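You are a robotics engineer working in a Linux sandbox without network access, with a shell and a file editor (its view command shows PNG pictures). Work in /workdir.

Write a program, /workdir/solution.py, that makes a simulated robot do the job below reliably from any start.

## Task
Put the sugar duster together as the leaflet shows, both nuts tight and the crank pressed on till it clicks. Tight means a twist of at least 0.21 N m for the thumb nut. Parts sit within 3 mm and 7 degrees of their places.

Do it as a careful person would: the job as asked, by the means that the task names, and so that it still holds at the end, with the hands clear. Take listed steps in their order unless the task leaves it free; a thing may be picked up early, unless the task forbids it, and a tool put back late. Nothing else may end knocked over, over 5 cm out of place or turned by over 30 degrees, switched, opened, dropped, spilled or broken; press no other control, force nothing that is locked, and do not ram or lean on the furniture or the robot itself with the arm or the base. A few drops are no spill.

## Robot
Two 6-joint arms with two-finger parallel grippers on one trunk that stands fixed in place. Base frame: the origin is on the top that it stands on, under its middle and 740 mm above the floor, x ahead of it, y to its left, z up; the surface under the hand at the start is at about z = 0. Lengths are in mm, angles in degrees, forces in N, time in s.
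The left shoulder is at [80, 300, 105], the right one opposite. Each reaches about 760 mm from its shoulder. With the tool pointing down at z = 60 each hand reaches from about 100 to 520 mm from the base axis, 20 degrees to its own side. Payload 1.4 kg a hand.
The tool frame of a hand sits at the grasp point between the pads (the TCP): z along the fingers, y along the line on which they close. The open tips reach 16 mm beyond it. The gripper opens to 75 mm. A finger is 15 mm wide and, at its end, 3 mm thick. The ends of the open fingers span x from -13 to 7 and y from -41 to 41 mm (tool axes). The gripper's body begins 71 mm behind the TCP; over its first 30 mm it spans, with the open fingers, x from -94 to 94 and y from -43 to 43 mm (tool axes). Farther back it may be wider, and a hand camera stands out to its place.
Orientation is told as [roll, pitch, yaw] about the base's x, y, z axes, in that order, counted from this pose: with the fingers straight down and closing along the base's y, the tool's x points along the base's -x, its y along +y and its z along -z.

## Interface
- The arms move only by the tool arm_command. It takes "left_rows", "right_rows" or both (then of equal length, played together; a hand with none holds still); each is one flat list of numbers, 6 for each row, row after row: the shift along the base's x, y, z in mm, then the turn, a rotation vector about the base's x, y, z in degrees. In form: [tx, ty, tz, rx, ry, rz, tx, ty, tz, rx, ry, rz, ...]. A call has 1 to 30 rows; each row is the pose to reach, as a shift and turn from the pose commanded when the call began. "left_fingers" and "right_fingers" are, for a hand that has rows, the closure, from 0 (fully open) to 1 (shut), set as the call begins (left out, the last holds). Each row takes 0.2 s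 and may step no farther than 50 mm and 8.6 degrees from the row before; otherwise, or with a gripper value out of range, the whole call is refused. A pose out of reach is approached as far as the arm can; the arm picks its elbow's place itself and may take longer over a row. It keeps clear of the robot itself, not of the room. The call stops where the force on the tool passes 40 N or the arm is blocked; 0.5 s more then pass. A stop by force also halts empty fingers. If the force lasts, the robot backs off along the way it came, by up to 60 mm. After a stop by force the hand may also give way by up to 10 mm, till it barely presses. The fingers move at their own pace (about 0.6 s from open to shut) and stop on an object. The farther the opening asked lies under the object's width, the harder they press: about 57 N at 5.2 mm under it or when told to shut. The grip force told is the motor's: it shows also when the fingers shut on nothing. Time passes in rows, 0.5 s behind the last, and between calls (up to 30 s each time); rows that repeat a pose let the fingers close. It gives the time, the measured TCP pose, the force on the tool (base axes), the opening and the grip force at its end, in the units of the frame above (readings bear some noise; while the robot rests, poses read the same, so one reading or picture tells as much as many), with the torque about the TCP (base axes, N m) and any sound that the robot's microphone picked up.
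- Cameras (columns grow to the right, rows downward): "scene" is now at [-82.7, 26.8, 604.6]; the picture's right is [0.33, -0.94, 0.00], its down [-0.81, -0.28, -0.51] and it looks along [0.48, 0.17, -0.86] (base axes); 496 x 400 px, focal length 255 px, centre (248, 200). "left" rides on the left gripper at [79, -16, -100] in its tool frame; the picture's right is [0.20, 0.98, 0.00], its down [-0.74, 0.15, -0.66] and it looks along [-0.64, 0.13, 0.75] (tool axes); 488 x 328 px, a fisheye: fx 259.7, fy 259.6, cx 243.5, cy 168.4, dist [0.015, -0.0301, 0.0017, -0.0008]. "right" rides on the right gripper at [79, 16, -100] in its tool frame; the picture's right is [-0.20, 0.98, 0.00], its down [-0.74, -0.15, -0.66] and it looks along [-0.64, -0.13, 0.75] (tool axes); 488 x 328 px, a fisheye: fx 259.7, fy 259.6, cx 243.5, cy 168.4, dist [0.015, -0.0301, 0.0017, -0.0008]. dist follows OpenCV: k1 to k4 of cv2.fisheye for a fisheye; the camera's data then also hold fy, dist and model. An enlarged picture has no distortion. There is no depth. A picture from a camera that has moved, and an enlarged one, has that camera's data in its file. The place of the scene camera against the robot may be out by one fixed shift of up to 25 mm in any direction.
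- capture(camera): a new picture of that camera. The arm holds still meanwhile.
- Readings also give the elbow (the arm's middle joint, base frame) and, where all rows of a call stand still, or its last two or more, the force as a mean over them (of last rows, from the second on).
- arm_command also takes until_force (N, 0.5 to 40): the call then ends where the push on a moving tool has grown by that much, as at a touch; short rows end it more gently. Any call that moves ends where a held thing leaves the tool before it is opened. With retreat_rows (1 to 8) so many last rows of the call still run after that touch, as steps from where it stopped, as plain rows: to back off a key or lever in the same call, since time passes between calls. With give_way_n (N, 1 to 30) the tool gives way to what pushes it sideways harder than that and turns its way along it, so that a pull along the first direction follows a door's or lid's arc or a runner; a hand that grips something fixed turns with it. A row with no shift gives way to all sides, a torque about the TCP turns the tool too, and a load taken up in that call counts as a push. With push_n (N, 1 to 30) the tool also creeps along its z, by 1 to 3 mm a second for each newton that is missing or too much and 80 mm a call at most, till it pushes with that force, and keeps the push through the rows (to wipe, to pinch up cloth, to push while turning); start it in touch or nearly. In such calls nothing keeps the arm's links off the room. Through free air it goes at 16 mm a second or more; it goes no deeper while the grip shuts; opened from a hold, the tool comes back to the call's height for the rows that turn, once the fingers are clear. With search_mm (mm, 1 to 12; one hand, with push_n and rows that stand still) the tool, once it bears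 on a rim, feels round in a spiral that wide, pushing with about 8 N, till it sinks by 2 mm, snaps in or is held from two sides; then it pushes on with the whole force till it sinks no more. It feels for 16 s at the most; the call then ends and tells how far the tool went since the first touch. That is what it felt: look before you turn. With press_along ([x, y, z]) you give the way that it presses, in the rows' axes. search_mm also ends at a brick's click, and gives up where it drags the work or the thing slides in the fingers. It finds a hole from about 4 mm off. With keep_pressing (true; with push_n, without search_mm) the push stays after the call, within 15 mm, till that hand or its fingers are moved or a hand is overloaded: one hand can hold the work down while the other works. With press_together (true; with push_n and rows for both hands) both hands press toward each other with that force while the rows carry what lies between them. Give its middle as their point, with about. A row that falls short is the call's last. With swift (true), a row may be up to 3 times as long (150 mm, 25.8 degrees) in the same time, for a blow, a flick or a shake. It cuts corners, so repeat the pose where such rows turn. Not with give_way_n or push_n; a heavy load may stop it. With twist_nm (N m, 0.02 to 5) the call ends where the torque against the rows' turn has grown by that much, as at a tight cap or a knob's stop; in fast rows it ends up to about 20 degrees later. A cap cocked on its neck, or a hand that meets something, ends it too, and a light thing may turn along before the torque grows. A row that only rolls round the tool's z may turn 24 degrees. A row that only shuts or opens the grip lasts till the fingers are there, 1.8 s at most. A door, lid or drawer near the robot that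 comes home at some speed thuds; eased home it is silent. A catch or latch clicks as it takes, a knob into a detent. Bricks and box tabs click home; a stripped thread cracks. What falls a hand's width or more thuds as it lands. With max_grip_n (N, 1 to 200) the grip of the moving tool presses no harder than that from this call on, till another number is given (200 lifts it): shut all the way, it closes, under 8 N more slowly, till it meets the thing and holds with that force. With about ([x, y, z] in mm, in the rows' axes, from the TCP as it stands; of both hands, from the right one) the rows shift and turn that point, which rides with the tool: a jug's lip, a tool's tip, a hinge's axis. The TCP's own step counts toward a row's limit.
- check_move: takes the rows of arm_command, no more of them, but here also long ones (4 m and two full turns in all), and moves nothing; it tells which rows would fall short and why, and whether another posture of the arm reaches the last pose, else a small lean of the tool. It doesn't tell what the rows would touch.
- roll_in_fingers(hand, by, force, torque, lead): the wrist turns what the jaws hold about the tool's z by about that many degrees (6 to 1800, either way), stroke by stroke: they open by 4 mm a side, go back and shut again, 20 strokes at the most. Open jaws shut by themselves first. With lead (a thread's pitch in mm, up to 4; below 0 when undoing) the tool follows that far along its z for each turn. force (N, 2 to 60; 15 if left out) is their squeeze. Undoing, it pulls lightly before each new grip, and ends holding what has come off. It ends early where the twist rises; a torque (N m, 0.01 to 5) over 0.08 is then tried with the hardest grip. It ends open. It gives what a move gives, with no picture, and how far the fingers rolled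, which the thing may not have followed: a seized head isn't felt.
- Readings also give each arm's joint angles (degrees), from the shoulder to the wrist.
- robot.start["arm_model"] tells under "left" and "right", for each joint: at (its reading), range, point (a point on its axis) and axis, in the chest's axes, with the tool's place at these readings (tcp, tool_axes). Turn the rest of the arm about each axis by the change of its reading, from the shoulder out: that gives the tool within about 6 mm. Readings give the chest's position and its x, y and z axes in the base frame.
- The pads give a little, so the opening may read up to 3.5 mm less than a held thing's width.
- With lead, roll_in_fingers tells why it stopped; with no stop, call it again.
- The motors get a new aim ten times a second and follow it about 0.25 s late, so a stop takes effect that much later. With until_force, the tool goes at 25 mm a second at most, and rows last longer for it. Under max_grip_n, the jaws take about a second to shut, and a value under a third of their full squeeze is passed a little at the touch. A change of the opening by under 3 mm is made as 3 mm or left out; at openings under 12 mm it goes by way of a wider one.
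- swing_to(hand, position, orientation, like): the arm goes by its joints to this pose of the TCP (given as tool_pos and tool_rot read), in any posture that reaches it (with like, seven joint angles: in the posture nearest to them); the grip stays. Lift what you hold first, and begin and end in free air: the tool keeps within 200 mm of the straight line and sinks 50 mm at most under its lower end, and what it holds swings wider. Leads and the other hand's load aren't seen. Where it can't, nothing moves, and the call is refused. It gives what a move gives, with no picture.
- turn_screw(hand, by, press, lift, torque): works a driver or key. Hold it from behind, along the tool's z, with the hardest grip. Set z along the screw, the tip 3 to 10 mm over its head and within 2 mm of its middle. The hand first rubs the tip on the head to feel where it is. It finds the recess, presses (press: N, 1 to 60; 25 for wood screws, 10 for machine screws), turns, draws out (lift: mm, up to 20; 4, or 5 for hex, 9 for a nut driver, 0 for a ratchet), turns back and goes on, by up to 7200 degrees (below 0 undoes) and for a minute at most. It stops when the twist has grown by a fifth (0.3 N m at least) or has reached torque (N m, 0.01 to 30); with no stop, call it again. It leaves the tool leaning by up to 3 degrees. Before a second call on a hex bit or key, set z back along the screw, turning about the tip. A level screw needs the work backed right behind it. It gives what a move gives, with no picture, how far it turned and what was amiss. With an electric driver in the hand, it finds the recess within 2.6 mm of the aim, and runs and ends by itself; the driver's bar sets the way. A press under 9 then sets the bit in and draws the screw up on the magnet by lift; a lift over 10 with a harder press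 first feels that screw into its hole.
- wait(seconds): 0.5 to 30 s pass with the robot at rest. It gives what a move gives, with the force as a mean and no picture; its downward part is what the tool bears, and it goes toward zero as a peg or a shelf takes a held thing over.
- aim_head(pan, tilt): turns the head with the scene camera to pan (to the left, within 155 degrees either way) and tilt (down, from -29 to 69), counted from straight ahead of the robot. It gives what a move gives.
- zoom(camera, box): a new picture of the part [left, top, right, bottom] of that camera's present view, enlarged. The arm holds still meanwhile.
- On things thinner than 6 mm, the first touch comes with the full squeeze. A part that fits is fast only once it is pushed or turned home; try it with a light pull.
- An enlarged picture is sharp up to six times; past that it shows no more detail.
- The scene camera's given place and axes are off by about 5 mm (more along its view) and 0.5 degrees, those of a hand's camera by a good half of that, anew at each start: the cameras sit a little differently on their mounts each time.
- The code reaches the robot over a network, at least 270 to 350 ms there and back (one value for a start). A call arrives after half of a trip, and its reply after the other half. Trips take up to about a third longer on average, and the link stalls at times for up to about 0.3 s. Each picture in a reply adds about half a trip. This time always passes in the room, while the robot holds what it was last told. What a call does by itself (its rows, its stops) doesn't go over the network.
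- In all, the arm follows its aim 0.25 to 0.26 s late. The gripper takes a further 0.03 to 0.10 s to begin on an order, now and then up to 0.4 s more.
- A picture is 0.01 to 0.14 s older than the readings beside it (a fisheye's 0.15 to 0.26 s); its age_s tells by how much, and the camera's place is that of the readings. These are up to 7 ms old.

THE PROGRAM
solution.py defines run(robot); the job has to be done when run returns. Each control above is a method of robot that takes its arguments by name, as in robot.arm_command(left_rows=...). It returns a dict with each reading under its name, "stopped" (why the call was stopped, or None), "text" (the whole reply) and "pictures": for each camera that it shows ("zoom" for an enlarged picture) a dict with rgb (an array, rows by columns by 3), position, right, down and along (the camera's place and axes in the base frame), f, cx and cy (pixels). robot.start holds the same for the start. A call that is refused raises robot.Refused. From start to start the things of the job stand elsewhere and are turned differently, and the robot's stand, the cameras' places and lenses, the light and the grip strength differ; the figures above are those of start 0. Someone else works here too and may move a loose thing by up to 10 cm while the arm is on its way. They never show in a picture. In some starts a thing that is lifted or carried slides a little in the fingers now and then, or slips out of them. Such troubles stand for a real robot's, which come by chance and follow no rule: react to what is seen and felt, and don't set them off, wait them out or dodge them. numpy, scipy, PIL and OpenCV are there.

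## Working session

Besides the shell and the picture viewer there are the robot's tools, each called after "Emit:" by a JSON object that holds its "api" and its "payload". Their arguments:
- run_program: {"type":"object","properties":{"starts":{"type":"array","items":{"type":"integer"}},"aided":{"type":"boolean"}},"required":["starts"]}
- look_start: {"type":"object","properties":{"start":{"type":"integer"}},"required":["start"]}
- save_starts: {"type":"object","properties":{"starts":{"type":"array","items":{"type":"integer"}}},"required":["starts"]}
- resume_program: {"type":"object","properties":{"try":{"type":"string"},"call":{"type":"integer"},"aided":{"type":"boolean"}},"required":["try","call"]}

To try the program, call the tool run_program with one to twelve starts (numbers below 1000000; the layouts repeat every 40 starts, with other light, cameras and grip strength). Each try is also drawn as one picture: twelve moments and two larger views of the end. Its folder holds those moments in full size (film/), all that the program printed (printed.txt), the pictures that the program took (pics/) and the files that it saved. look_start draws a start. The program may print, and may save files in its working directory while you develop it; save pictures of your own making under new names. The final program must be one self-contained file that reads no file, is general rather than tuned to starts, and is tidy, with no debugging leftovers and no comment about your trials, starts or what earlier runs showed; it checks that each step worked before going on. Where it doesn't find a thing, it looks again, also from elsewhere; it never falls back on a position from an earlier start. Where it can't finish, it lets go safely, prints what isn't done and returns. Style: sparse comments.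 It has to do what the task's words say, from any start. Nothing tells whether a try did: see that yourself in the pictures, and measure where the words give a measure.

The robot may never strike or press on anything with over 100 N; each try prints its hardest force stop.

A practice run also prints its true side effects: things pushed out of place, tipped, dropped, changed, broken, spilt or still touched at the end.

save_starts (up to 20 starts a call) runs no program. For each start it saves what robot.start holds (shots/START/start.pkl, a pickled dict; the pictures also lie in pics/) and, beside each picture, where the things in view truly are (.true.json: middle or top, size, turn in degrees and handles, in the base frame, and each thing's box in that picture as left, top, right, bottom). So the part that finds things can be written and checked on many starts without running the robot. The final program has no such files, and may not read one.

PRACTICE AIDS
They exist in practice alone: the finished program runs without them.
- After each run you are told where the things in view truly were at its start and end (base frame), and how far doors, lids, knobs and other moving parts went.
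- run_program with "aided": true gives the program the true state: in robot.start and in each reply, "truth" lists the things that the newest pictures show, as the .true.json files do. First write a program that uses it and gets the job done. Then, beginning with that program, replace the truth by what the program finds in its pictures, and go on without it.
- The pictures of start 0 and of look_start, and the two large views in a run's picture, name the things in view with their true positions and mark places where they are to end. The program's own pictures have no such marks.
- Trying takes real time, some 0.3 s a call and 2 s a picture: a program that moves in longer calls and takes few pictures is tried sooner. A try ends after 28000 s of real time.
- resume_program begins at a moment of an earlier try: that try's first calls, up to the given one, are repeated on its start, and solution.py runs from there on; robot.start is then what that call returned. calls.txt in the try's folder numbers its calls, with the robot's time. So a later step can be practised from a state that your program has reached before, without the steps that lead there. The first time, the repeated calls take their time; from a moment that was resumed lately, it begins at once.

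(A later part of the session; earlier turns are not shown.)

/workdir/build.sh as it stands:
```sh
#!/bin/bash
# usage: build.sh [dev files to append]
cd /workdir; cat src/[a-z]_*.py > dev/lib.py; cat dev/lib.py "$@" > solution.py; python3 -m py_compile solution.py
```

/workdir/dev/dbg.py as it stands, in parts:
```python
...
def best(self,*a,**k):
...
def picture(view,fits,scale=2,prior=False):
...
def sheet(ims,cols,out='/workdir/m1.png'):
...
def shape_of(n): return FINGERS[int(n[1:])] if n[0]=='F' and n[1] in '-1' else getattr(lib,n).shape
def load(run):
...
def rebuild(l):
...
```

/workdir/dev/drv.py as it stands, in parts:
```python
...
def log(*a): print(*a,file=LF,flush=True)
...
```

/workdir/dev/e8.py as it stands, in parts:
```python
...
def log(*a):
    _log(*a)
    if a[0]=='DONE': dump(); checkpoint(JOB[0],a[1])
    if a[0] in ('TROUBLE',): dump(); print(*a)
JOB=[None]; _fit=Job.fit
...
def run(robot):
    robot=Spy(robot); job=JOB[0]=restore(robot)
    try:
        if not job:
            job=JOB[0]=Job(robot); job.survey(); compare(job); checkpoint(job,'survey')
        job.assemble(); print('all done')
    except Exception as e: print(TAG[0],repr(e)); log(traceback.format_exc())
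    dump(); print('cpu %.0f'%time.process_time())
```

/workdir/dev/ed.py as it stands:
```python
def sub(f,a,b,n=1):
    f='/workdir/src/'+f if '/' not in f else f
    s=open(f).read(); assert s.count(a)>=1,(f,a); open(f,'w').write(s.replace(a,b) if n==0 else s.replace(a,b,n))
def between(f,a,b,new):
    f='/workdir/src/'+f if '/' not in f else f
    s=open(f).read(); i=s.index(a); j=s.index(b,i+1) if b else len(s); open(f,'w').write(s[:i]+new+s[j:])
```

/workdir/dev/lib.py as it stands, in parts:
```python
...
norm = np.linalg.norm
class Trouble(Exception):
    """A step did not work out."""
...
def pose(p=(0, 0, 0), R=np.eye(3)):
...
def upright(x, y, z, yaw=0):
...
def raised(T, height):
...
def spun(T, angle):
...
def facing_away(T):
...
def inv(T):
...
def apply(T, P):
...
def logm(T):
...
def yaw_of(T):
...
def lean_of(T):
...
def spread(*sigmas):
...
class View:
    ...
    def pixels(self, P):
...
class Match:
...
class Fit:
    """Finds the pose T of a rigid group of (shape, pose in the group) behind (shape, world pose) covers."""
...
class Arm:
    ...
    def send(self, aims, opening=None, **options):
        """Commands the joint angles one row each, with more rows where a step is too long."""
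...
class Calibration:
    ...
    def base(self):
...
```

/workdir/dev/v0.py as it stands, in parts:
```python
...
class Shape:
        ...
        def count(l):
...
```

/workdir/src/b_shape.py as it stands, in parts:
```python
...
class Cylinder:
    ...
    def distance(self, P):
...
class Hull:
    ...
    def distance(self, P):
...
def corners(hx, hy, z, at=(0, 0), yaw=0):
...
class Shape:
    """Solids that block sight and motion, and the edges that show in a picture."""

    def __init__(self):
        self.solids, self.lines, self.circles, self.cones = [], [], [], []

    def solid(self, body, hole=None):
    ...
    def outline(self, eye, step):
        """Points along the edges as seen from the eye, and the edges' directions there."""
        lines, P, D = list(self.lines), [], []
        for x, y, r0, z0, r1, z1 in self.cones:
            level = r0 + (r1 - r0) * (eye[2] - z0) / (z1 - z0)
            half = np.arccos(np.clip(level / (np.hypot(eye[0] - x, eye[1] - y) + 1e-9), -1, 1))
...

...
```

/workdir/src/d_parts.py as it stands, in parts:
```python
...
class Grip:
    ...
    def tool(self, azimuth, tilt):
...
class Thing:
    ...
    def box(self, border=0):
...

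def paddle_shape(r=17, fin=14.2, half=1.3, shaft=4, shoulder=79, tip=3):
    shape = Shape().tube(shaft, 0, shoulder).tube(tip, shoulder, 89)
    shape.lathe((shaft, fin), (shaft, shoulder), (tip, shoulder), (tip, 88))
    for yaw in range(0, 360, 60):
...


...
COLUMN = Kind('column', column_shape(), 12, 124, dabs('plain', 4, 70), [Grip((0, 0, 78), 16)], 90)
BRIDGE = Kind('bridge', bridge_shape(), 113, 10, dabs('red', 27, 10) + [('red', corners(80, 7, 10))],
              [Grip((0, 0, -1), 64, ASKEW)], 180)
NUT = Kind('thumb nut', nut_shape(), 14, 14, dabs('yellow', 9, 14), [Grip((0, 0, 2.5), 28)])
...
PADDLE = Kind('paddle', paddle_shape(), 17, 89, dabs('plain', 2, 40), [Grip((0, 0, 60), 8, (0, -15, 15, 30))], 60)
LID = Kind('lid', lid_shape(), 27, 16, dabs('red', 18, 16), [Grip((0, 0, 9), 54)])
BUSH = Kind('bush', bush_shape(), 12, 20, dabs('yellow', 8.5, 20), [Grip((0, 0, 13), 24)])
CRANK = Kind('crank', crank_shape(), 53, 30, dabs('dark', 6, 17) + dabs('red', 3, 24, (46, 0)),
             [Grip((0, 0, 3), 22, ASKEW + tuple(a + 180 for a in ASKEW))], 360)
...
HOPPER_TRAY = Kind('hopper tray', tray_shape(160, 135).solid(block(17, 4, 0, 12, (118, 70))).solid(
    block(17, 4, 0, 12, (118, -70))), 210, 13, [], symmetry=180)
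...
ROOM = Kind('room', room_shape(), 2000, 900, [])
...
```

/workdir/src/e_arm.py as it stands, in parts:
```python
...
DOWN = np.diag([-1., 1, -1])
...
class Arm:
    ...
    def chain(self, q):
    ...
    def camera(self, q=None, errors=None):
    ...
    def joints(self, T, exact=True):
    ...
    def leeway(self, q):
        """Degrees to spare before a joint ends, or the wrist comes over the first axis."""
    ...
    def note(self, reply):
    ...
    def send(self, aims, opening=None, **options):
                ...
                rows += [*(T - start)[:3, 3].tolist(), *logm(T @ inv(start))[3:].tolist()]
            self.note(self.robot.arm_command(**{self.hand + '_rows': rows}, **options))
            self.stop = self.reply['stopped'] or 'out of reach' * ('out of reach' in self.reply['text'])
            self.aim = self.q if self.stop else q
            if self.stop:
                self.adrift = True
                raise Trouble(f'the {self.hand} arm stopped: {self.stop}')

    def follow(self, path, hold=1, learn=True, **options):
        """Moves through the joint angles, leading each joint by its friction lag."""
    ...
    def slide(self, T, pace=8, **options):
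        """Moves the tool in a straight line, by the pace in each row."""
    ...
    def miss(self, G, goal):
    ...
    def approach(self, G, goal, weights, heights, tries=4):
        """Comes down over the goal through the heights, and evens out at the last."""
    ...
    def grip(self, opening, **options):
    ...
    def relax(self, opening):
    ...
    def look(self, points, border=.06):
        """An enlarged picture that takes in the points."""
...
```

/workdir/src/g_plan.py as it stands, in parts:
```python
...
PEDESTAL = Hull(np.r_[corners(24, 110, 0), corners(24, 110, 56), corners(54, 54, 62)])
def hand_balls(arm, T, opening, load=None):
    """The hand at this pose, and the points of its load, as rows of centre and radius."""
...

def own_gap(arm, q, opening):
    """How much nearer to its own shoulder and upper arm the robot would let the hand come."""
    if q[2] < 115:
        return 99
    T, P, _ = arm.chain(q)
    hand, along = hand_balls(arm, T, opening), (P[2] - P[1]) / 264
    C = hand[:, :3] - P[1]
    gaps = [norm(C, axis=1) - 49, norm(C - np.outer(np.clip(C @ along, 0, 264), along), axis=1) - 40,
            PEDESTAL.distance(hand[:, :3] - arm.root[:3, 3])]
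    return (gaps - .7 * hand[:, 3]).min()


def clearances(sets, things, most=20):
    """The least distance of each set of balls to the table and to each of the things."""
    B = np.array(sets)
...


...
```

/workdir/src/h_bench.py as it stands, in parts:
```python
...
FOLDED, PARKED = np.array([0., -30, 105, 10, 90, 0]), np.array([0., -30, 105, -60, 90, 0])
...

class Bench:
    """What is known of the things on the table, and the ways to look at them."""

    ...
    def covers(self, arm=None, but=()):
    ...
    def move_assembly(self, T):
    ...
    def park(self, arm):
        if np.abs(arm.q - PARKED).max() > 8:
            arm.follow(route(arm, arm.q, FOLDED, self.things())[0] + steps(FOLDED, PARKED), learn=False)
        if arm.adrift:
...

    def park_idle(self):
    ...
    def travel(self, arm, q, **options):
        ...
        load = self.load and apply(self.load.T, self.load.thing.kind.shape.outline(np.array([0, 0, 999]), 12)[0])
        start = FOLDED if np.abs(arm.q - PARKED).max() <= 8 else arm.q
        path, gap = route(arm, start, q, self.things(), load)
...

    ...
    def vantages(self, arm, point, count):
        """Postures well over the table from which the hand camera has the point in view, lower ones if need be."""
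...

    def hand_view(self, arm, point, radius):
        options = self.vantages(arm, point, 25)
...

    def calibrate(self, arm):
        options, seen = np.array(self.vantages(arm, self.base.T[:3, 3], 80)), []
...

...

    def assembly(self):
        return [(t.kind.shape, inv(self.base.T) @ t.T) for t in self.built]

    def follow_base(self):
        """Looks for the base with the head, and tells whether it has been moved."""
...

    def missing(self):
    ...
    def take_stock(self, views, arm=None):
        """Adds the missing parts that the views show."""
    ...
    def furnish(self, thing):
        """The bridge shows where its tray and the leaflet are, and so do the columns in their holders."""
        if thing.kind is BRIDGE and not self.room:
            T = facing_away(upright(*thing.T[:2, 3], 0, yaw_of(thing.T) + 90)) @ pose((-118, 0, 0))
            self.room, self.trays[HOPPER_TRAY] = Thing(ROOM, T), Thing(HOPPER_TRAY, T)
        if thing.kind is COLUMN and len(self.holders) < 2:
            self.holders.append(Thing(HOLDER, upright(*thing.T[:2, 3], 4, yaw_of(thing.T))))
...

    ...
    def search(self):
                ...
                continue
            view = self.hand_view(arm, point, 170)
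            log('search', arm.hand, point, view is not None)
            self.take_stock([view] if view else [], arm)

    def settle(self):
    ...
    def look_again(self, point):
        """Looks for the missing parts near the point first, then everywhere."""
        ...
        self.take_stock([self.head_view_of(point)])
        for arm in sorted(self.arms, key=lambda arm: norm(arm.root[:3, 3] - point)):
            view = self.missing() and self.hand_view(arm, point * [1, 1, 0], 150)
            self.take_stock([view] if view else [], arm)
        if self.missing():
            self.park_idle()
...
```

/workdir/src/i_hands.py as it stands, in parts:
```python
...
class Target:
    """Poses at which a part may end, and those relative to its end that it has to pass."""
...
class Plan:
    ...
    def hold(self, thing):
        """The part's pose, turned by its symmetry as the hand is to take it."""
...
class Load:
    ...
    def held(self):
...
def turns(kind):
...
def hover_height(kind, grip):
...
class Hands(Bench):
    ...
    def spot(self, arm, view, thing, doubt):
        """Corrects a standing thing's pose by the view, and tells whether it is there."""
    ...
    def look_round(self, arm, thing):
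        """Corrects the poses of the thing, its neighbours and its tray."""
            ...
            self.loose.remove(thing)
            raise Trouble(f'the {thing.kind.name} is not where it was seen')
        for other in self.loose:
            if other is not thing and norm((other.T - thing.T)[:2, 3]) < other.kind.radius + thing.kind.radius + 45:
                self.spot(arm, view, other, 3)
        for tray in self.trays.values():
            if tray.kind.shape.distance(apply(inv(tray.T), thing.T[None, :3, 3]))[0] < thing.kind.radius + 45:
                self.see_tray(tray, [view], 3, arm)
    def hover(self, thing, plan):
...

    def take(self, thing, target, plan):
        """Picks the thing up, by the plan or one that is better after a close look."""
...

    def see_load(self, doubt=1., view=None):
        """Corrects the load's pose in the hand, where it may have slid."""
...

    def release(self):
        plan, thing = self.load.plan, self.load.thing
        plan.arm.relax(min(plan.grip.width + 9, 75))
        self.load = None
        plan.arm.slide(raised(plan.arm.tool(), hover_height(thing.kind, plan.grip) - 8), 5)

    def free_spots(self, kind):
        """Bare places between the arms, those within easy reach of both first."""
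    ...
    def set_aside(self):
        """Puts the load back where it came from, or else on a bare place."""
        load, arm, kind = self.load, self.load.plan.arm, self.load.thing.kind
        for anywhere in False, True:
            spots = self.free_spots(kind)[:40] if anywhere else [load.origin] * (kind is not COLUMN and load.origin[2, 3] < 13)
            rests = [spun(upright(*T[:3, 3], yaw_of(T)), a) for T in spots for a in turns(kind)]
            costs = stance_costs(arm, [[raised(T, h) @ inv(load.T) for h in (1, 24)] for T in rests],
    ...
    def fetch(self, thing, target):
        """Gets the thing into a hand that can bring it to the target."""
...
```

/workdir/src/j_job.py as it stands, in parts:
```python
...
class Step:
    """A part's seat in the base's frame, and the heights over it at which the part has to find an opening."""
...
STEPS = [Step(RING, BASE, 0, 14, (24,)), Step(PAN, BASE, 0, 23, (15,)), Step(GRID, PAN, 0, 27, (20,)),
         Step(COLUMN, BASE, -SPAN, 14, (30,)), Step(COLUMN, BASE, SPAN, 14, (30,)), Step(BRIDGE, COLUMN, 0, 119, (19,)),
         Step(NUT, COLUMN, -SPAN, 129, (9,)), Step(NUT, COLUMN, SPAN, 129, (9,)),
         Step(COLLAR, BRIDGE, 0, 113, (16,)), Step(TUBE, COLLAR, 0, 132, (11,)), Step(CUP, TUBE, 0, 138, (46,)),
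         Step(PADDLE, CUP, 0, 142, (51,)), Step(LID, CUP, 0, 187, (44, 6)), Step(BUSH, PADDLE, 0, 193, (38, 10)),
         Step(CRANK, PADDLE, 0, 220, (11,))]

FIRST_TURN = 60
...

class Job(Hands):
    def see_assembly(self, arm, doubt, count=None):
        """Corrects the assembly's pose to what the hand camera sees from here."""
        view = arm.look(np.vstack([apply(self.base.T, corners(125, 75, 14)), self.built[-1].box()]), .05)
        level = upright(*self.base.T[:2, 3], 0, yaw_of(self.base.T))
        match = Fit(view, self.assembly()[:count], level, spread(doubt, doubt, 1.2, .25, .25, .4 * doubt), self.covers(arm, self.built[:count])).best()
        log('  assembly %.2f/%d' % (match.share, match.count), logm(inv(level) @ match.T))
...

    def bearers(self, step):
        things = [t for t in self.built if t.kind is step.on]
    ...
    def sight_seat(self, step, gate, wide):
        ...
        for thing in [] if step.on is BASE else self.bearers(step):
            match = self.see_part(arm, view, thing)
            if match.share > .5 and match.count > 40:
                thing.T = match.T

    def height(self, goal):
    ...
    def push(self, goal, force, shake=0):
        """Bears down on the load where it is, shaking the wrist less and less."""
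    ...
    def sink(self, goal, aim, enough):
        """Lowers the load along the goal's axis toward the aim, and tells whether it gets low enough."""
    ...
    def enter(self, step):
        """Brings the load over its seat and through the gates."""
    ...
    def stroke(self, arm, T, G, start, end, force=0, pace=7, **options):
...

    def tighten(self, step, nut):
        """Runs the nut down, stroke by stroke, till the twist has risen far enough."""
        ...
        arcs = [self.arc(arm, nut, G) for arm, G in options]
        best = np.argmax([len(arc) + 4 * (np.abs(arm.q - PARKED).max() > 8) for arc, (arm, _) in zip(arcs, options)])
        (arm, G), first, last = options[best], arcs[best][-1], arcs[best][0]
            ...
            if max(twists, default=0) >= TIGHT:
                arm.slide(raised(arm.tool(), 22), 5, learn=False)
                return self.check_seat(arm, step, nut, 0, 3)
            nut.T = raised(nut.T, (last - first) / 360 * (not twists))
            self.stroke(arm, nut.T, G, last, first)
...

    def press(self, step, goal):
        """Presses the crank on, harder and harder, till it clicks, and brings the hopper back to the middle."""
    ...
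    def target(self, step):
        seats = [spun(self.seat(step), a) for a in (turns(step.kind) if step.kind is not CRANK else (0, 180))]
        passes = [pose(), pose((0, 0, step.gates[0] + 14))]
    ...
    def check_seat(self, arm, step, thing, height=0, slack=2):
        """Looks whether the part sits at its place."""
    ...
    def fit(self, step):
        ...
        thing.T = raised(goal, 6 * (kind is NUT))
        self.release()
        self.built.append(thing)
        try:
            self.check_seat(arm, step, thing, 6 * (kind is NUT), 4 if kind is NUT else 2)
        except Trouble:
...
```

```bash
cd /workdir/dev && cat > t35.py <<'E'
from dbg import *
ims=[]
for run,k in (('032_start8',1),('032_start1',0),('032_start4',0)):
    l=[l for l in load(run) if l['tag']=='crank' and l['group'][0][0]=='PADDLE'][k]
    f=rebuild(l); cov={n:S for n,S in l['covers']}
    g=Fit(f.view,[(BUSH.shape,pose()),(LID.shape,pose((0,0,-6)))],cov['BUSH'],spread(2,2,.5,.3,.3,.01),[(shape_of(k),S) for k,S in l['covers'] if k and k not in('BUSH','LID')]+[(PADDLE.shape,l['T'])]); m=g.best()
    T=m.T@pose((0,0,-51)); s=7; im=picture(f.view,[(f,Match(T)),(g,m)],s); u=(f.view.pixels(apply(T,[0,0,76]))*s).astype(int)
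    ims.append(im[u[1]-300:u[1]+300,u[0]-230:u[0]+230])
sheet(ims,3)
E
python3 t35.py
```

```text
(no output)
```

View /workdir/m1.png

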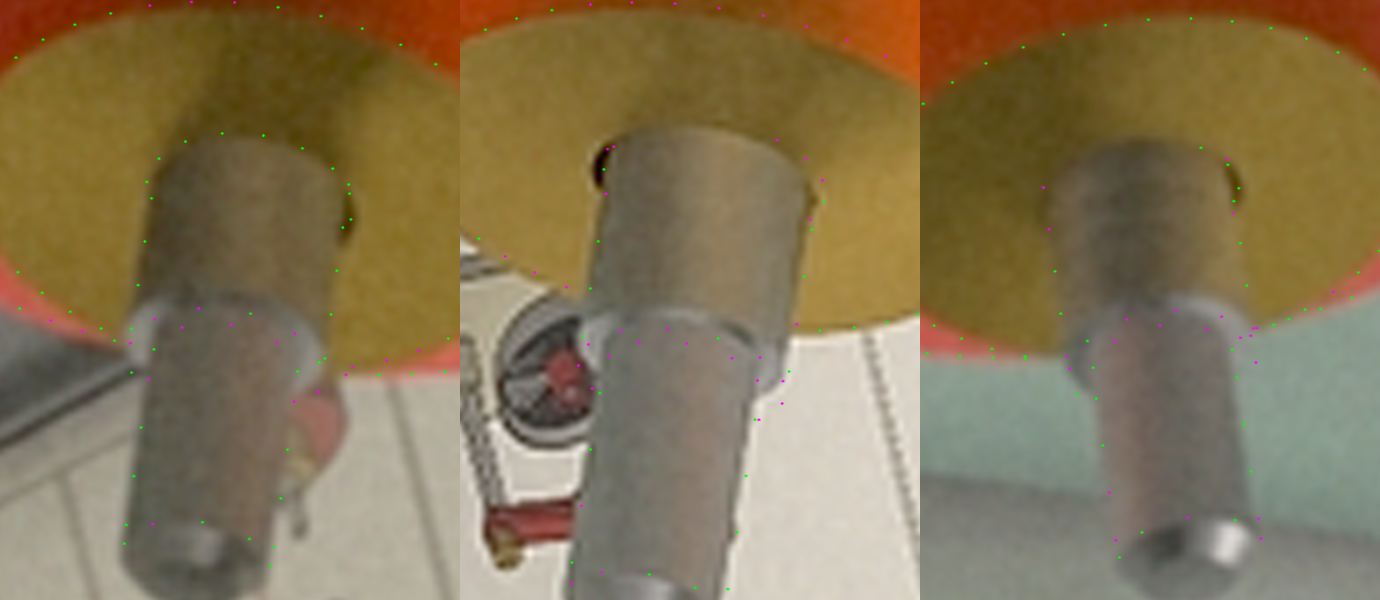

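```bash
cd /workdir && cat > /tmp/ed1.py <<'E'
exec(open('/workdir/dev/ed.py').read())
sub('d_parts.py',"shoulder=79, tip=3):","shoulder=78, tip=3):")
sub('d_parts.py',"(tip, shoulder), (tip, 88))","(tip, shoulder), (tip, 87.8), (1.8, 89))")
sub('b_shape.py',"lines, P, D = list(self.lines), [], []","lines, P, D = list(self.lines), [np.zeros((0, 3))], [np.zeros((0, 3))]")
sub('b_shape.py',"""    def __init__(self):
        self.solids, self.lines, self.circles, self.cones = [], [], [], []
""","""    def __init__(self, solids=()):
        self.solids, self.lines, self.circles, self.cones = list(solids), [], [], []
""")
between('g_plan.py','def own_gap','def clearances','''def own_gap(arm, q, opening):
    """How much nearer to its upper arm and to either shoulder the robot would let the hand come."""
    if q[2] < 115 and q[0] < 55:
        return 99
    T, P, _ = arm.chain(q)
    hand, along = hand_balls(arm, T, opening), (P[2] - P[1]) / 264
    side = np.array([1, np.sign(T[1, 3]) * arm.side, 1])
    C = hand[:, :3] - P[1]
    gaps = [norm(hand[:, :3] * side - P[1], axis=1) - 49, PEDESTAL.distance(hand[:, :3] * side - arm.root[:3, 3]),
            norm(C - np.outer(np.clip(C @ along, 0, 264), along), axis=1) - 40]
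    return (gaps - .7 * hand[:, 3]).min()


''')
between('h_bench.py','    def hand_view','    def calibrate','''    def stand_over(self, arm, point):
        options = self.vantages(arm, point, 25)
        if options:
            self.travel(arm, min(options, key=lambda q: norm(q - arm.q) / 200 + arm.camera(q)[2, 2]
                                 + norm(arm.camera(q)[:2, 3] - point[:2]) / 150), opening=75)
        return bool(options)

    def hand_views(self, arm, point, radius):
        return [arm.look(point + corners(radius * .7, radius * .7, 10))] if self.stand_over(arm, point) else []

    def nearest_first(self, point):
        return sorted(self.arms, key=lambda arm: norm(arm.root[:3, 3] - point))

''')
sub('h_bench.py',"""            view = self.hand_view(arm, point, 170)
            log('search', arm.hand, point, view is not None)
            self.take_stock([view] if view else [], arm)
""","""            log('search', arm.hand, point)
            self.take_stock(self.hand_views(arm, point, 170), arm)
""")
sub('h_bench.py',"""        for arm in sorted(self.arms, key=lambda arm: norm(arm.root[:3, 3] - point)):
            view = self.missing() and self.hand_view(arm, point * [1, 1, 0], 150)
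            self.take_stock([view] if view else [], arm)
""","""        for arm in self.nearest_first(point):
            if self.missing():
                self.take_stock(self.hand_views(arm, point * [1, 1, 0], 150), arm)
""")
between('h_bench.py','    def assembly','    def follow_base','''    def assembly(self, firm=9):
        """The built parts in the base's frame. Only the firm ones have edges; the later ones have much play."""
        return [(t.kind.shape if i < firm else Shape(t.kind.shape.solids), inv(self.base.T) @ t.T)
                for i, t in enumerate(self.built)]

''')
sub('h_bench.py',"""        if thing.kind is BRIDGE and not self.room:
            T = facing_away(upright(*thing.T[:2, 3], 0, yaw_of(thing.T) + 90)) @ pose((-118, 0, 0))
            self.room, self.trays[HOPPER_TRAY] = Thing(ROOM, T), Thing(HOPPER_TRAY, T)
""","""        if thing.kind is BRIDGE:
            T = facing_away(upright(*thing.T[:2, 3], 0, yaw_of(thing.T) + 90)) @ pose((-118, 0, 0))
            if not self.room or norm(logm(inv(self.room.T) @ T) * [1, 1, 0, 0, 0, 3]) < 15:
                self.room, self.trays[HOPPER_TRAY] = Thing(ROOM, T), Thing(HOPPER_TRAY, T)
""")
sub('h_bench.py',"""        if np.abs(arm.q - PARKED).max() > 8:
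            arm.follow(""","""        if not parked(arm):
            arm.follow(""")
sub('h_bench.py',"start = FOLDED if np.abs(arm.q - PARKED).max() <= 8 else arm.q","start = FOLDED if parked(arm) else arm.q")
sub('h_bench.py',"""class Bench:""","""def parked(arm):
    return np.abs(arm.q - PARKED).max() < 8


class Bench:""")
sub('i_hands.py',"""            raise Trouble(f'the {thing.kind.name} is not where it was seen')
        for other in self.loose:
            if other is not thing and norm((other.T - thing.T)[:2, 3]) < other.kind.radius + thing.kind.radius + 45:
                self.spot(arm, view, other, 3)
""","""            raise Trouble(f'the {thing.kind.name} is not where it was seen')
        self.furnish(thing)
        for other in self.loose:
            if other is not thing and norm((other.T - thing.T)[:2, 3]) < other.kind.radius + thing.kind.radius + 45:
                self.spot(arm, view, other, 4)
""")
between('i_hands.py','    def take(','    def see_load','''    def close_in(self, thing, plan):
        """Comes down from the hover till the open fingers stand round the thing."""
        arm, kind, G = plan.arm, thing.kind, inv(plan.tool)
        up, weights = hover_height(kind, plan.grip), np.array([.6, .6, .6, .4, .4, .5 if kind.symmetry else .1])
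        arm.slide(raised(plan.hold(thing), up - 15) @ plan.tool, 4)
        if not self.spot(arm, arm.look(thing.box(6)), thing, 2):
            raise Trouble(f'the {kind.name} is not where it was seen')
        arm.approach(G, plan.hold(thing), weights, [up - 19], 1)
        if up > 30:
            arm.slide(raised(plan.hold(thing), 5) @ plan.tool, 5)
        arm.approach(G, plan.hold(thing), weights, [0], 1)
        log('  at grip', arm.miss(G, plan.hold(thing)))

    def take(self, thing, target, plan):
        """Picks the thing up, by the plan or one that is better after a close look."""
        self.last, self.trying = thing, plan.hold(thing) @ plan.tool
        self.hover(thing, plan)
        self.look_round(plan.arm, thing)
        plan = self.plan(thing, target, [plan.arm], .2)
        if not plan:
            raise Trouble(f'the {thing.kind.name} cannot be taken as planned')
        arm, kind = plan.arm, thing.kind
        self.trying = plan.hold(thing) @ plan.tool
        log(kind.name, arm.hand, 'cost %.1f' % plan.cost, 'tilt %.0f' % lean_of(plan.tool @ pose(R=DOWN)), plan.opening, arm.reply['time_s'])
        if norm(logm(inv(arm.tool()) @ self.trying)[3:]) > 5 or abs(arm.opening - plan.opening) > 3:
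            self.hover(thing, plan)
        self.close_in(thing, plan)
        load = Load(thing, plan, spun(thing.T, plan.pick_turn), inv(arm.tool()) @ spun(thing.T, plan.pick_turn))
        arm.grip(0, max_grip_n=kind.squeeze)
        log('  opening', arm.opening, plan.grip.width)
        if not load.held():
            arm.grip(plan.opening, max_grip_n=200)
            raise Trouble(f'the {kind.name} was not caught')
        self.load = load
        self.loose.remove(thing)
        arm.slide(raised(arm.tool(), 32 if thing.T[2, 3] < 13 else max(32, target.passes[1][2, 3])), 5)
        self.see_load(2)

''')
between('i_hands.py','    def release','    def free_spots','''    def let_go(self, thing, plan):
        plan.arm.relax(min(plan.grip.width + 9, 75))
        self.load = None
        plan.arm.slide(raised(plan.arm.tool(), hover_height(thing.kind, plan.grip) - 8), 5)

''')
sub('i_hands.py',"""        self.release()
        load.thing.T = T
        self.loose.append(load.thing)
""","""        load.thing.T, self.load = T, None
        self.loose.append(load.thing)
        self.let_go(load.thing, load.plan)
""")
sub('i_hands.py',"""        plan.arm.relax(min(plan.grip.width + 9, 75))
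        self.load = None
""","""        plan.arm.relax(min(plan.grip.width + 9, 75))
""")
sub('i_hands.py',"""        for anywhere in False, True:
            spots = self.free_spots(kind)[:40] if anywhere else [load.origin] * (kind is not COLUMN and load.origin[2, 3] < 13)
""","""        for back in [True, False] if kind is not COLUMN and load.origin[2, 3] < 13 else [False]:
            spots = [load.origin] if back else self.free_spots(kind)[:40]
""")
sub('j_job.py',"Step(CRANK, PADDLE,","Step(CRANK, BUSH,")
between('j_job.py','    def see_assembly','    def bearers','''    def see_assembly(self, arm, doubt, firm=9):
        """Corrects the assembly's pose to what the hand camera sees from here."""
        view = arm.look(np.vstack([apply(self.base.T, corners(125, 75, 14)), self.built[-1].box()]), .05)
        level = upright(*self.base.T[:2, 3], 0, yaw_of(self.base.T))
        cov = spread(doubt, doubt, 1.2, .25, .25, .4 * doubt)
        match = Fit(view, self.assembly(firm), level, cov, self.covers(arm, self.built)).best()
        log('  assembly %.2f/%d' % (match.share, match.count), logm(inv(level) @ match.T))
        if match.share < .45:
            raise Trouble('the base is not where it was seen')
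        self.move_assembly(match.T)

    def see_part(self, arm, view, thing, doubt):
        """Corrects the pose of a part on the assembly, and tells whether it is there."""
        cov = spread(doubt, doubt, .2 + .3 * doubt, .3 * doubt, .3 * doubt, .3 * doubt if thing.kind.symmetry else .01)
        match = Fit(view, [(thing.kind.shape, pose())], thing.T, cov, self.covers(arm, [thing])).best()
        log('  %s %.2f/%d' % (thing.kind.name, match.share, match.count), logm(inv(thing.T) @ match.T))
        if match.share > .5 and match.count > 30:
            thing.T = match.T
            return True
        return False

''')
sub('j_job.py',"""            match = self.see_part(arm, view, thing)
            if match.share > .5 and match.count > 40:
                thing.T = match.T
""","""            if not self.see_part(arm, view, thing, 1):
                self.see_part(arm, view, thing, 2.5)
""")
sub('j_job.py',"len(arc) + 4 * (np.abs(arm.q - PARKED).max() > 8) for","len(arc) - 4 * parked(arm) for")
sub('j_job.py',"""                arm.slide(raised(arm.tool(), 22), 5, learn=False)
                return self.check_seat(arm, step, nut, 0, 3)
""","""                return arm.slide(raised(arm.tool(), 22), 5, learn=False)
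""")
sub('j_job.py',"def tighten(self, step, nut):","def tighten(self, nut):")
between('j_job.py','    def press(',None,'''    def press(self, goal):
        """Presses the crank on, harder and harder, till it clicks."""
        load, arm = self.load, self.load.plan.arm
        for force in range(8, 34, 3):
            self.push(goal, force)
            log('  press', force, arm.miss(load.T, goal), arm.force, arm.opening)
            self.clicked = 'snap' in arm.reply['text'] or 'click' in arm.reply['text']
            if self.clicked:
                break

    def hopper_offset(self):
        """How far the lid stands off the base's axis, as both hands see it from above."""
        lid, offsets = next(t for t in self.built if t.kind is LID), []
        for arm in self.arms:
            if self.stand_over(arm, apply(self.base.T, [0, 0, 90])):
                self.see_assembly(arm, 2, 3)
                lid.T = self.base.T @ pose((*(inv(self.base.T) @ lid.T)[:2, 3], 187))
                if self.see_part(arm, arm.look(lid.box(12)), lid, 2):
                    offsets.append(apply(inv(self.base.T) @ lid.T, [0, 0, 16]) * [1, 1, 0])
        log('  OFFSETS', *offsets)
        if not offsets:
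            raise Trouble('the lid is not where it was seen')
        return lid, np.mean(offsets, axis=0)

    def centre_hopper(self):
        """Takes up the play of the stacked parts, so that they stand over the middle of the base."""
        crank = self.built[-1]
        for _ in range(4):
            lid, offset = self.hopper_offset()
            if norm(offset) < 1.3:
                return
            crank.T = self.base.T @ upright(*offset[:2], STEPS[-1].z, yaw_of(inv(self.base.T) @ crank.T))
            plan = self.plan(crank, Target([crank.T], [pose()]), self.arms)
            if not plan:
                break
            arm, shift = plan.arm, pose(-self.base.T[:3, :3] @ offset)
            self.hover(crank, plan)
            self.close_in(crank, plan)
            if not self.see_part(arm, arm.look(lid.box(8)), lid, 2):
                raise Trouble('the lid is not where it was seen')
            goal = (shift @ lid.T)[:2, 3]
            arm.grip(0, max_grip_n=200)
            for _ in range(3):
                if not self.see_part(arm, arm.look(lid.box(8)), lid, 1.5) or norm(goal - lid.T[:2, 3]) < .6:
                    break
                hub = arm.tool() @ inv(plan.tool)
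                log('  centre', goal - lid.T[:2, 3])
                arm.approach(inv(plan.tool), pose((*goal - lid.T[:2, 3], 0)) @ hub, np.array([1, 1, .3, .3, .3, .1]), [0], 2)
                lid.T = pose((arm.tool() @ inv(plan.tool) - hub)[:3, 3] * [1, 1, 0]) @ lid.T
            self.let_go(crank, plan)
        if norm(self.hopper_offset()[1]) > 2.5:
            raise Trouble('the hopper does not stand over the middle of the base')

    def target(self, step):
        seats = [spun(self.seat(step), a) for a in (turns(step.kind) if step.kind is not CRANK else range(0, 360, 45))]
        passes = [pose(), pose((0, 0, step.gates[0] + 14))]
        return Target(seats, passes + [upright(0, 0, 6, -FIRST_TURN - 5)] * (step.kind is NUT))

    def sits(self, step, height, slack):
        """Looks whether the newest part sits at its place, a second time from above if it does not seem to."""
        thing, seat = self.built[-1], pose((step.x, 0, step.z + height))
        busy = [arm for arm in self.arms if not parked(arm)]
        for i, arm in enumerate(busy + self.nearest_first(thing.T[:3, 3])[:1]):
            if i < len(busy) or self.stand_over(arm, thing.T[:3, 3] * [1, 1, .6]):
                self.see_assembly(arm, 2)
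                found = self.see_part(arm, arm.look(thing.box(8)), thing, 3)
                off = inv(self.base.T @ seat) @ thing.T
                log('  PLACED', logm(off))
                if found and off[2, 3] < slack and norm(off[:2, 3]) < 7 and lean_of(off) < 3:
                    thing.T = self.base.T @ seat @ upright(*off[:2, 3], 0, yaw_of(off))
                    return True
        return False

    def place(self, step):
        kind, seat = step.kind, self.seat(step)
        if self.built[-1] is self.placing:
            return
        thing = min((t for t in self.loose if t.kind is kind), key=lambda t: norm((t.T - seat)[:3, 3]), default=None)
        if not thing:
            raise Trouble(f'the {kind.name} was not found')
        self.fetch(thing, self.target(step))
        load, goal = self.load, self.enter(step)
        if kind is NUT:
            self.stroke(load.plan.arm, raised(goal, 6), inv(load.T), 0, -FIRST_TURN, force=3)
        elif kind is CRANK:
            self.press(goal)
        else:
            self.sink(goal, -4, 2.5)
        thing.T, self.load, self.placing = raised(goal, 6 * (kind is NUT)), None, thing
        self.built.append(thing)
        self.let_go(thing, load.plan)

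    def fit(self, step):
        """Puts a part in its place, anew if it does not sit there."""
        nut = step.kind is NUT
        for _ in range(3):
            self.placing = None
            self.attempt(self.place, step)
            if self.attempt(self.sits, step, 6 * nut, 4 if nut else 2) or self.clicked:
                break
            log('TROUBLE', 'does not sit', step.kind.name)
            self.loose.append(self.built.pop())
        else:
            raise Trouble(f'the {step.kind.name} does not sit in its place')
        if nut:
            self.attempt(self.tighten, self.built[-1])
            if not self.attempt(self.sits, step, 0, 2.5):
                raise Trouble('the thumb nut is tight before it is down')

    def back_off(self, arm):
        """Lifts the hand straight out of where it is, as far as the arm reaches."""
        T = arm.tool()
        heights = [h for h in range(10, 70, 10) if arm.leeway(arm.joints(raised(T, h))) > 3]
        if heights and not parked(arm):
            arm.slide(raised(T, heights[-1]), 5, learn=False)

    def free_hands(self):
        if self.load and not self.load.held():
            self.last.T, self.load = self.load.plan.arm.tool() @ self.load.T, None
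        for arm in self.arms:
            if not self.load and not parked(arm):
                arm.relax(min(arm.opening + 9, 75))
            self.back_off(arm)
        if self.load:
            self.set_aside()

    def recover(self):
        """Empties and clears the hands, and brings what is known of the table up to date."""
        self.tries += 1
        if self.trying is not None:
            self.failed.append(self.trying)
        self.trying = None
        self.free_hands()
        self.follow_base()
        if self.missing():
            self.look_again((self.last or self.base).T[:3, 3])

    def attempt(self, action, *arguments):
        for tries in itertools.count():
            try:
                if tries:
                    self.recover()
                return action(*arguments)
            except Trouble as trouble:
                log('TROUBLE', trouble, max(a.reply['time_s'] for a in self.arms))
                if tries == 5:
                    raise

    def assemble(self):
        for step in STEPS[len(self.built) - 1:]:
            self.fit(step)
            self.done, self.trying, self.failed = self.done + 1, None, []
            log('DONE', step.kind.name)
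        self.attempt(self.centre_hopper)
        self.park_idle()
''')
sub('j_job.py',"class Job(Hands):\n","""class Job(Hands):
    def __init__(self, robot):
        super().__init__(robot)
        self.done, self.placing, self.clicked = 0, None, False

""")
sub('e_arm.py',"""            self.note(self.robot.arm_command(**{self.hand + '_rows': rows}, **options))
""","""            try:
                self.note(self.robot.arm_command(**{self.hand + '_rows': rows}, **options))
            except self.robot.Refused as refusal:
                raise Trouble(f'a move was refused: {refusal}')
""")
sub('/workdir/dev/e8.py',"job.assemble(); print","job.done=len(job.built)-1; job.clicked=getattr(job,'clicked',False); job.assemble(); print")
sub('/workdir/dev/e8.py',"print('cpu %.0f'%time.process_time())","print('cpu %.0f'%time.process_time(),'mem',__import__('resource').getrusage(0).ru_maxrss//1024)")
E
python3 /tmp/ed1.py && ./build.sh dev/drv.py dev/e8.py && grep -n "release\|check_seat\|hand_view(" src/*.py; grep -n "wait" runs/032_start8/calls.txt | tail -2; grep -n "wait" runs/032_start0/calls.txt | tail -1; tail -c 600 runs/032_start8/calls.txt; python3 - <<'E'
import json,glob,numpy as np
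for s in range(20):
    d={}
    for f in glob.glob('/workdir/shots/%d/pics/*.true.json'%s):
        j=json.load(open(f))
        for t in j if isinstance(j,list) else j['things']: d[t['name']]=t
    if 'hopper tray' in d and 'hopper bridge' in d:
        a,b=d['hopper tray'],d['hopper bridge']; print(s,a['centre'][:2],a['yaw'],np.subtract(b['centre'],a['centre'])[:2],b['yaw'],d['duster base']['centre'][:2],end=' | ')
E
```

```text
639:639 1458.0 s wait
691:691 1545.3 s wait
201:201 419.1 s wait
nd
761 1673.3 s arm_command
762 1674.6 s arm_command
763 1674.9 s zoom
764 1676.0 s zoom
765 1678.2 s arm_command
766 1679.7 s arm_command
767 1681.2 s arm_command
768 1683.1 s arm_command
769 1684.6 s arm_command
770 1688.1 s arm_command
771 1691.8 s arm_command
772 1693.5 s arm_command
773 1694.9 s arm_command
774 1695.3 s zoom
775 1696.4 s zoom
776 1698.7 s arm_command
777 1700.2 s arm_command
778 1701.8 s arm_command
779 1703.7 s arm_command
780 1705.2 s arm_command
781 1706.8 s arm_command
782 1710.3 s arm_command
783 1714.0 s arm_command
784 1716.1 s arm_command
785 1718.6 s arm_command
0 [370.0, -110.0] -90.0 [118.   0.] -90.0 [325.0, 182.0] | 2 [370.0, -110.0] -90.0 [118.   0.] -90.0 [321.0, 183.0] | 8 [370.0, -210.0] -90.0 [118.   0.] -90.0 [344.0, 93.0] | 11 [370.0, -110.0] -90.0 [118.   0.] -90.0 [326.0, 188.0] | 
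```

```bash
cd /workdir && cat > /tmp/ed1.py <<'E'
exec(open('/workdir/dev/ed.py').read())
sub('j_job.py',"else range(0, 360, 45))","else (0, 180))")
sub('j_job.py',"""            if self.clicked:
                break
""","""            if self.clicked:
                break
        arm.send([arm.q + arm.sag] * 3)
""")
sub('j_job.py',"if not self.load and not parked(arm):","if not self.load and arm.reply[arm.hand + '_grasp_force'] > 3:")
sub('/workdir/dev/e8.py',"    if a[0] in ('TROUBLE',)","    if a[0]=='DONE' and a[1]==open('/workdir/dev/stop.txt').read().strip(): raise KeyError('stop')\n    if a[0] in ('TROUBLE',)")
E
python3 /tmp/ed1.py && ./build.sh dev/drv.py dev/e8.py; echo bridge > dev/stop.txt; echo 032_start0 > dev/resume.txt
```

```text
(no output)
```

Emit:
{"api": "resume_program", "payload": {"try": "032_start0", "call": 201, "aided": true}}

```text
start 0: the program ran to its end; ended at 496 s after 42 calls; force stops 0; side effects: none; picture: runs/033_start0/film.png
truly, at the start (base frame, mm): duster base middle [325.0, 182.0, 22.0], turned -82.0 degrees; catch pan middle [281.0, 547.0, 16.0], turned -149.0 degrees; wire grid middle [448.0, 550.0, 17.0], turned -90.0 degrees; hopper bridge middle [488.0, -110.0, 17.0], turned -90.0 degrees; square column middle [495.0, 445.0, 66.0], turned -90.0 degrees; spout collar middle [293.0, -40.0, 19.0], turned -40.0 degrees; hopper tube middle [85.0, -72.0, 26.0], turned -3.0 degrees; sieve cup middle [269.0, -206.0, 32.0], turned 77.0 degrees; stirring paddle middle [370.0, -36.0, 49.0], turned 116.0 degrees; hopper lid middle [346.0, -198.0, 12.0], turned -6.0 degrees; shaft bush middle [421.0, -219.0, 14.0], turned 152.0 degrees; thumb nut middle [339.0, 362.0, 11.0], turned -135.0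 degrees; thumb nut middle [396.0, 409.0, 11.0], turned 28.0 degrees; crank handle middle [410.0, -109.0, 19.0], turned -90.0 degrees; hopper tray middle [370.0, -110.0, 7.0], turned -90.0 degrees; pan tray middle [370.0, 490.0, 12.0], turned -90.0 degrees
truly, at the end (base frame, mm): duster base middle [325.0, 182.0, 22.0], turned -82.0 degrees; catch pan middle [326.0, 182.0, 35.0], turned 145.0 degrees; wire grid middle [326.0, 181.0, 40.0], turned -141.0 degrees; hopper bridge middle [326.0, 181.0, 124.0], turned -82.0 degrees; square column middle [311.0, 279.0, 76.0], turned -82.0 degrees; square column middle [339.0, 85.0, 76.0], turned -82.0 degrees; spout collar middle [293.0, -40.0, 19.0], turned -40.0 degrees; hopper tube middle [85.0, -72.0, 26.0], turned -3.0 degrees; stirring paddle middle [370.0, -36.0, 49.0], turned 116.0 degrees; thumb nut middle [339.0, 362.0, 11.0], turned -135.0 degrees; thumb nut middle [396.0, 409.0, 11.0], turned 28.0 degrees; crank handle middle [410.0, -109.0, 19.0], turned -90.0 degrees; napkin middle [607.0, 226.0, 21.0], its own corners [[715.0, 184.0, 1.0], [666.0, 287.0, 1.0], [638.0, 303.0, 1.0], [479.0, 145.0, 1.0]], 25% lying open; hopper tray middle [370.0, -110.0, 7.0], turned -90.0 degrees; pan tray middle [370.0, 490.0, 12.0], turned -90.0 degrees
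bridge KeyError('stop')
cpu 6 mem 145
```

```bash
cd /workdir; echo none > dev/stop.txt; (nohup sh -c 'for i in $(seq 1 200); do echo $(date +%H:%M) $(free -m | awk "/Mem/{print \$3,\$7}") $(pgrep -c python); sleep 60; done' > /tmp/mem.txt 2>&1 &) ; free -m
```

```text
               total        used        free      shared  buff/cache   available
Mem:            3984         337        3678          13         184        3646
Swap:              0           0           0
```

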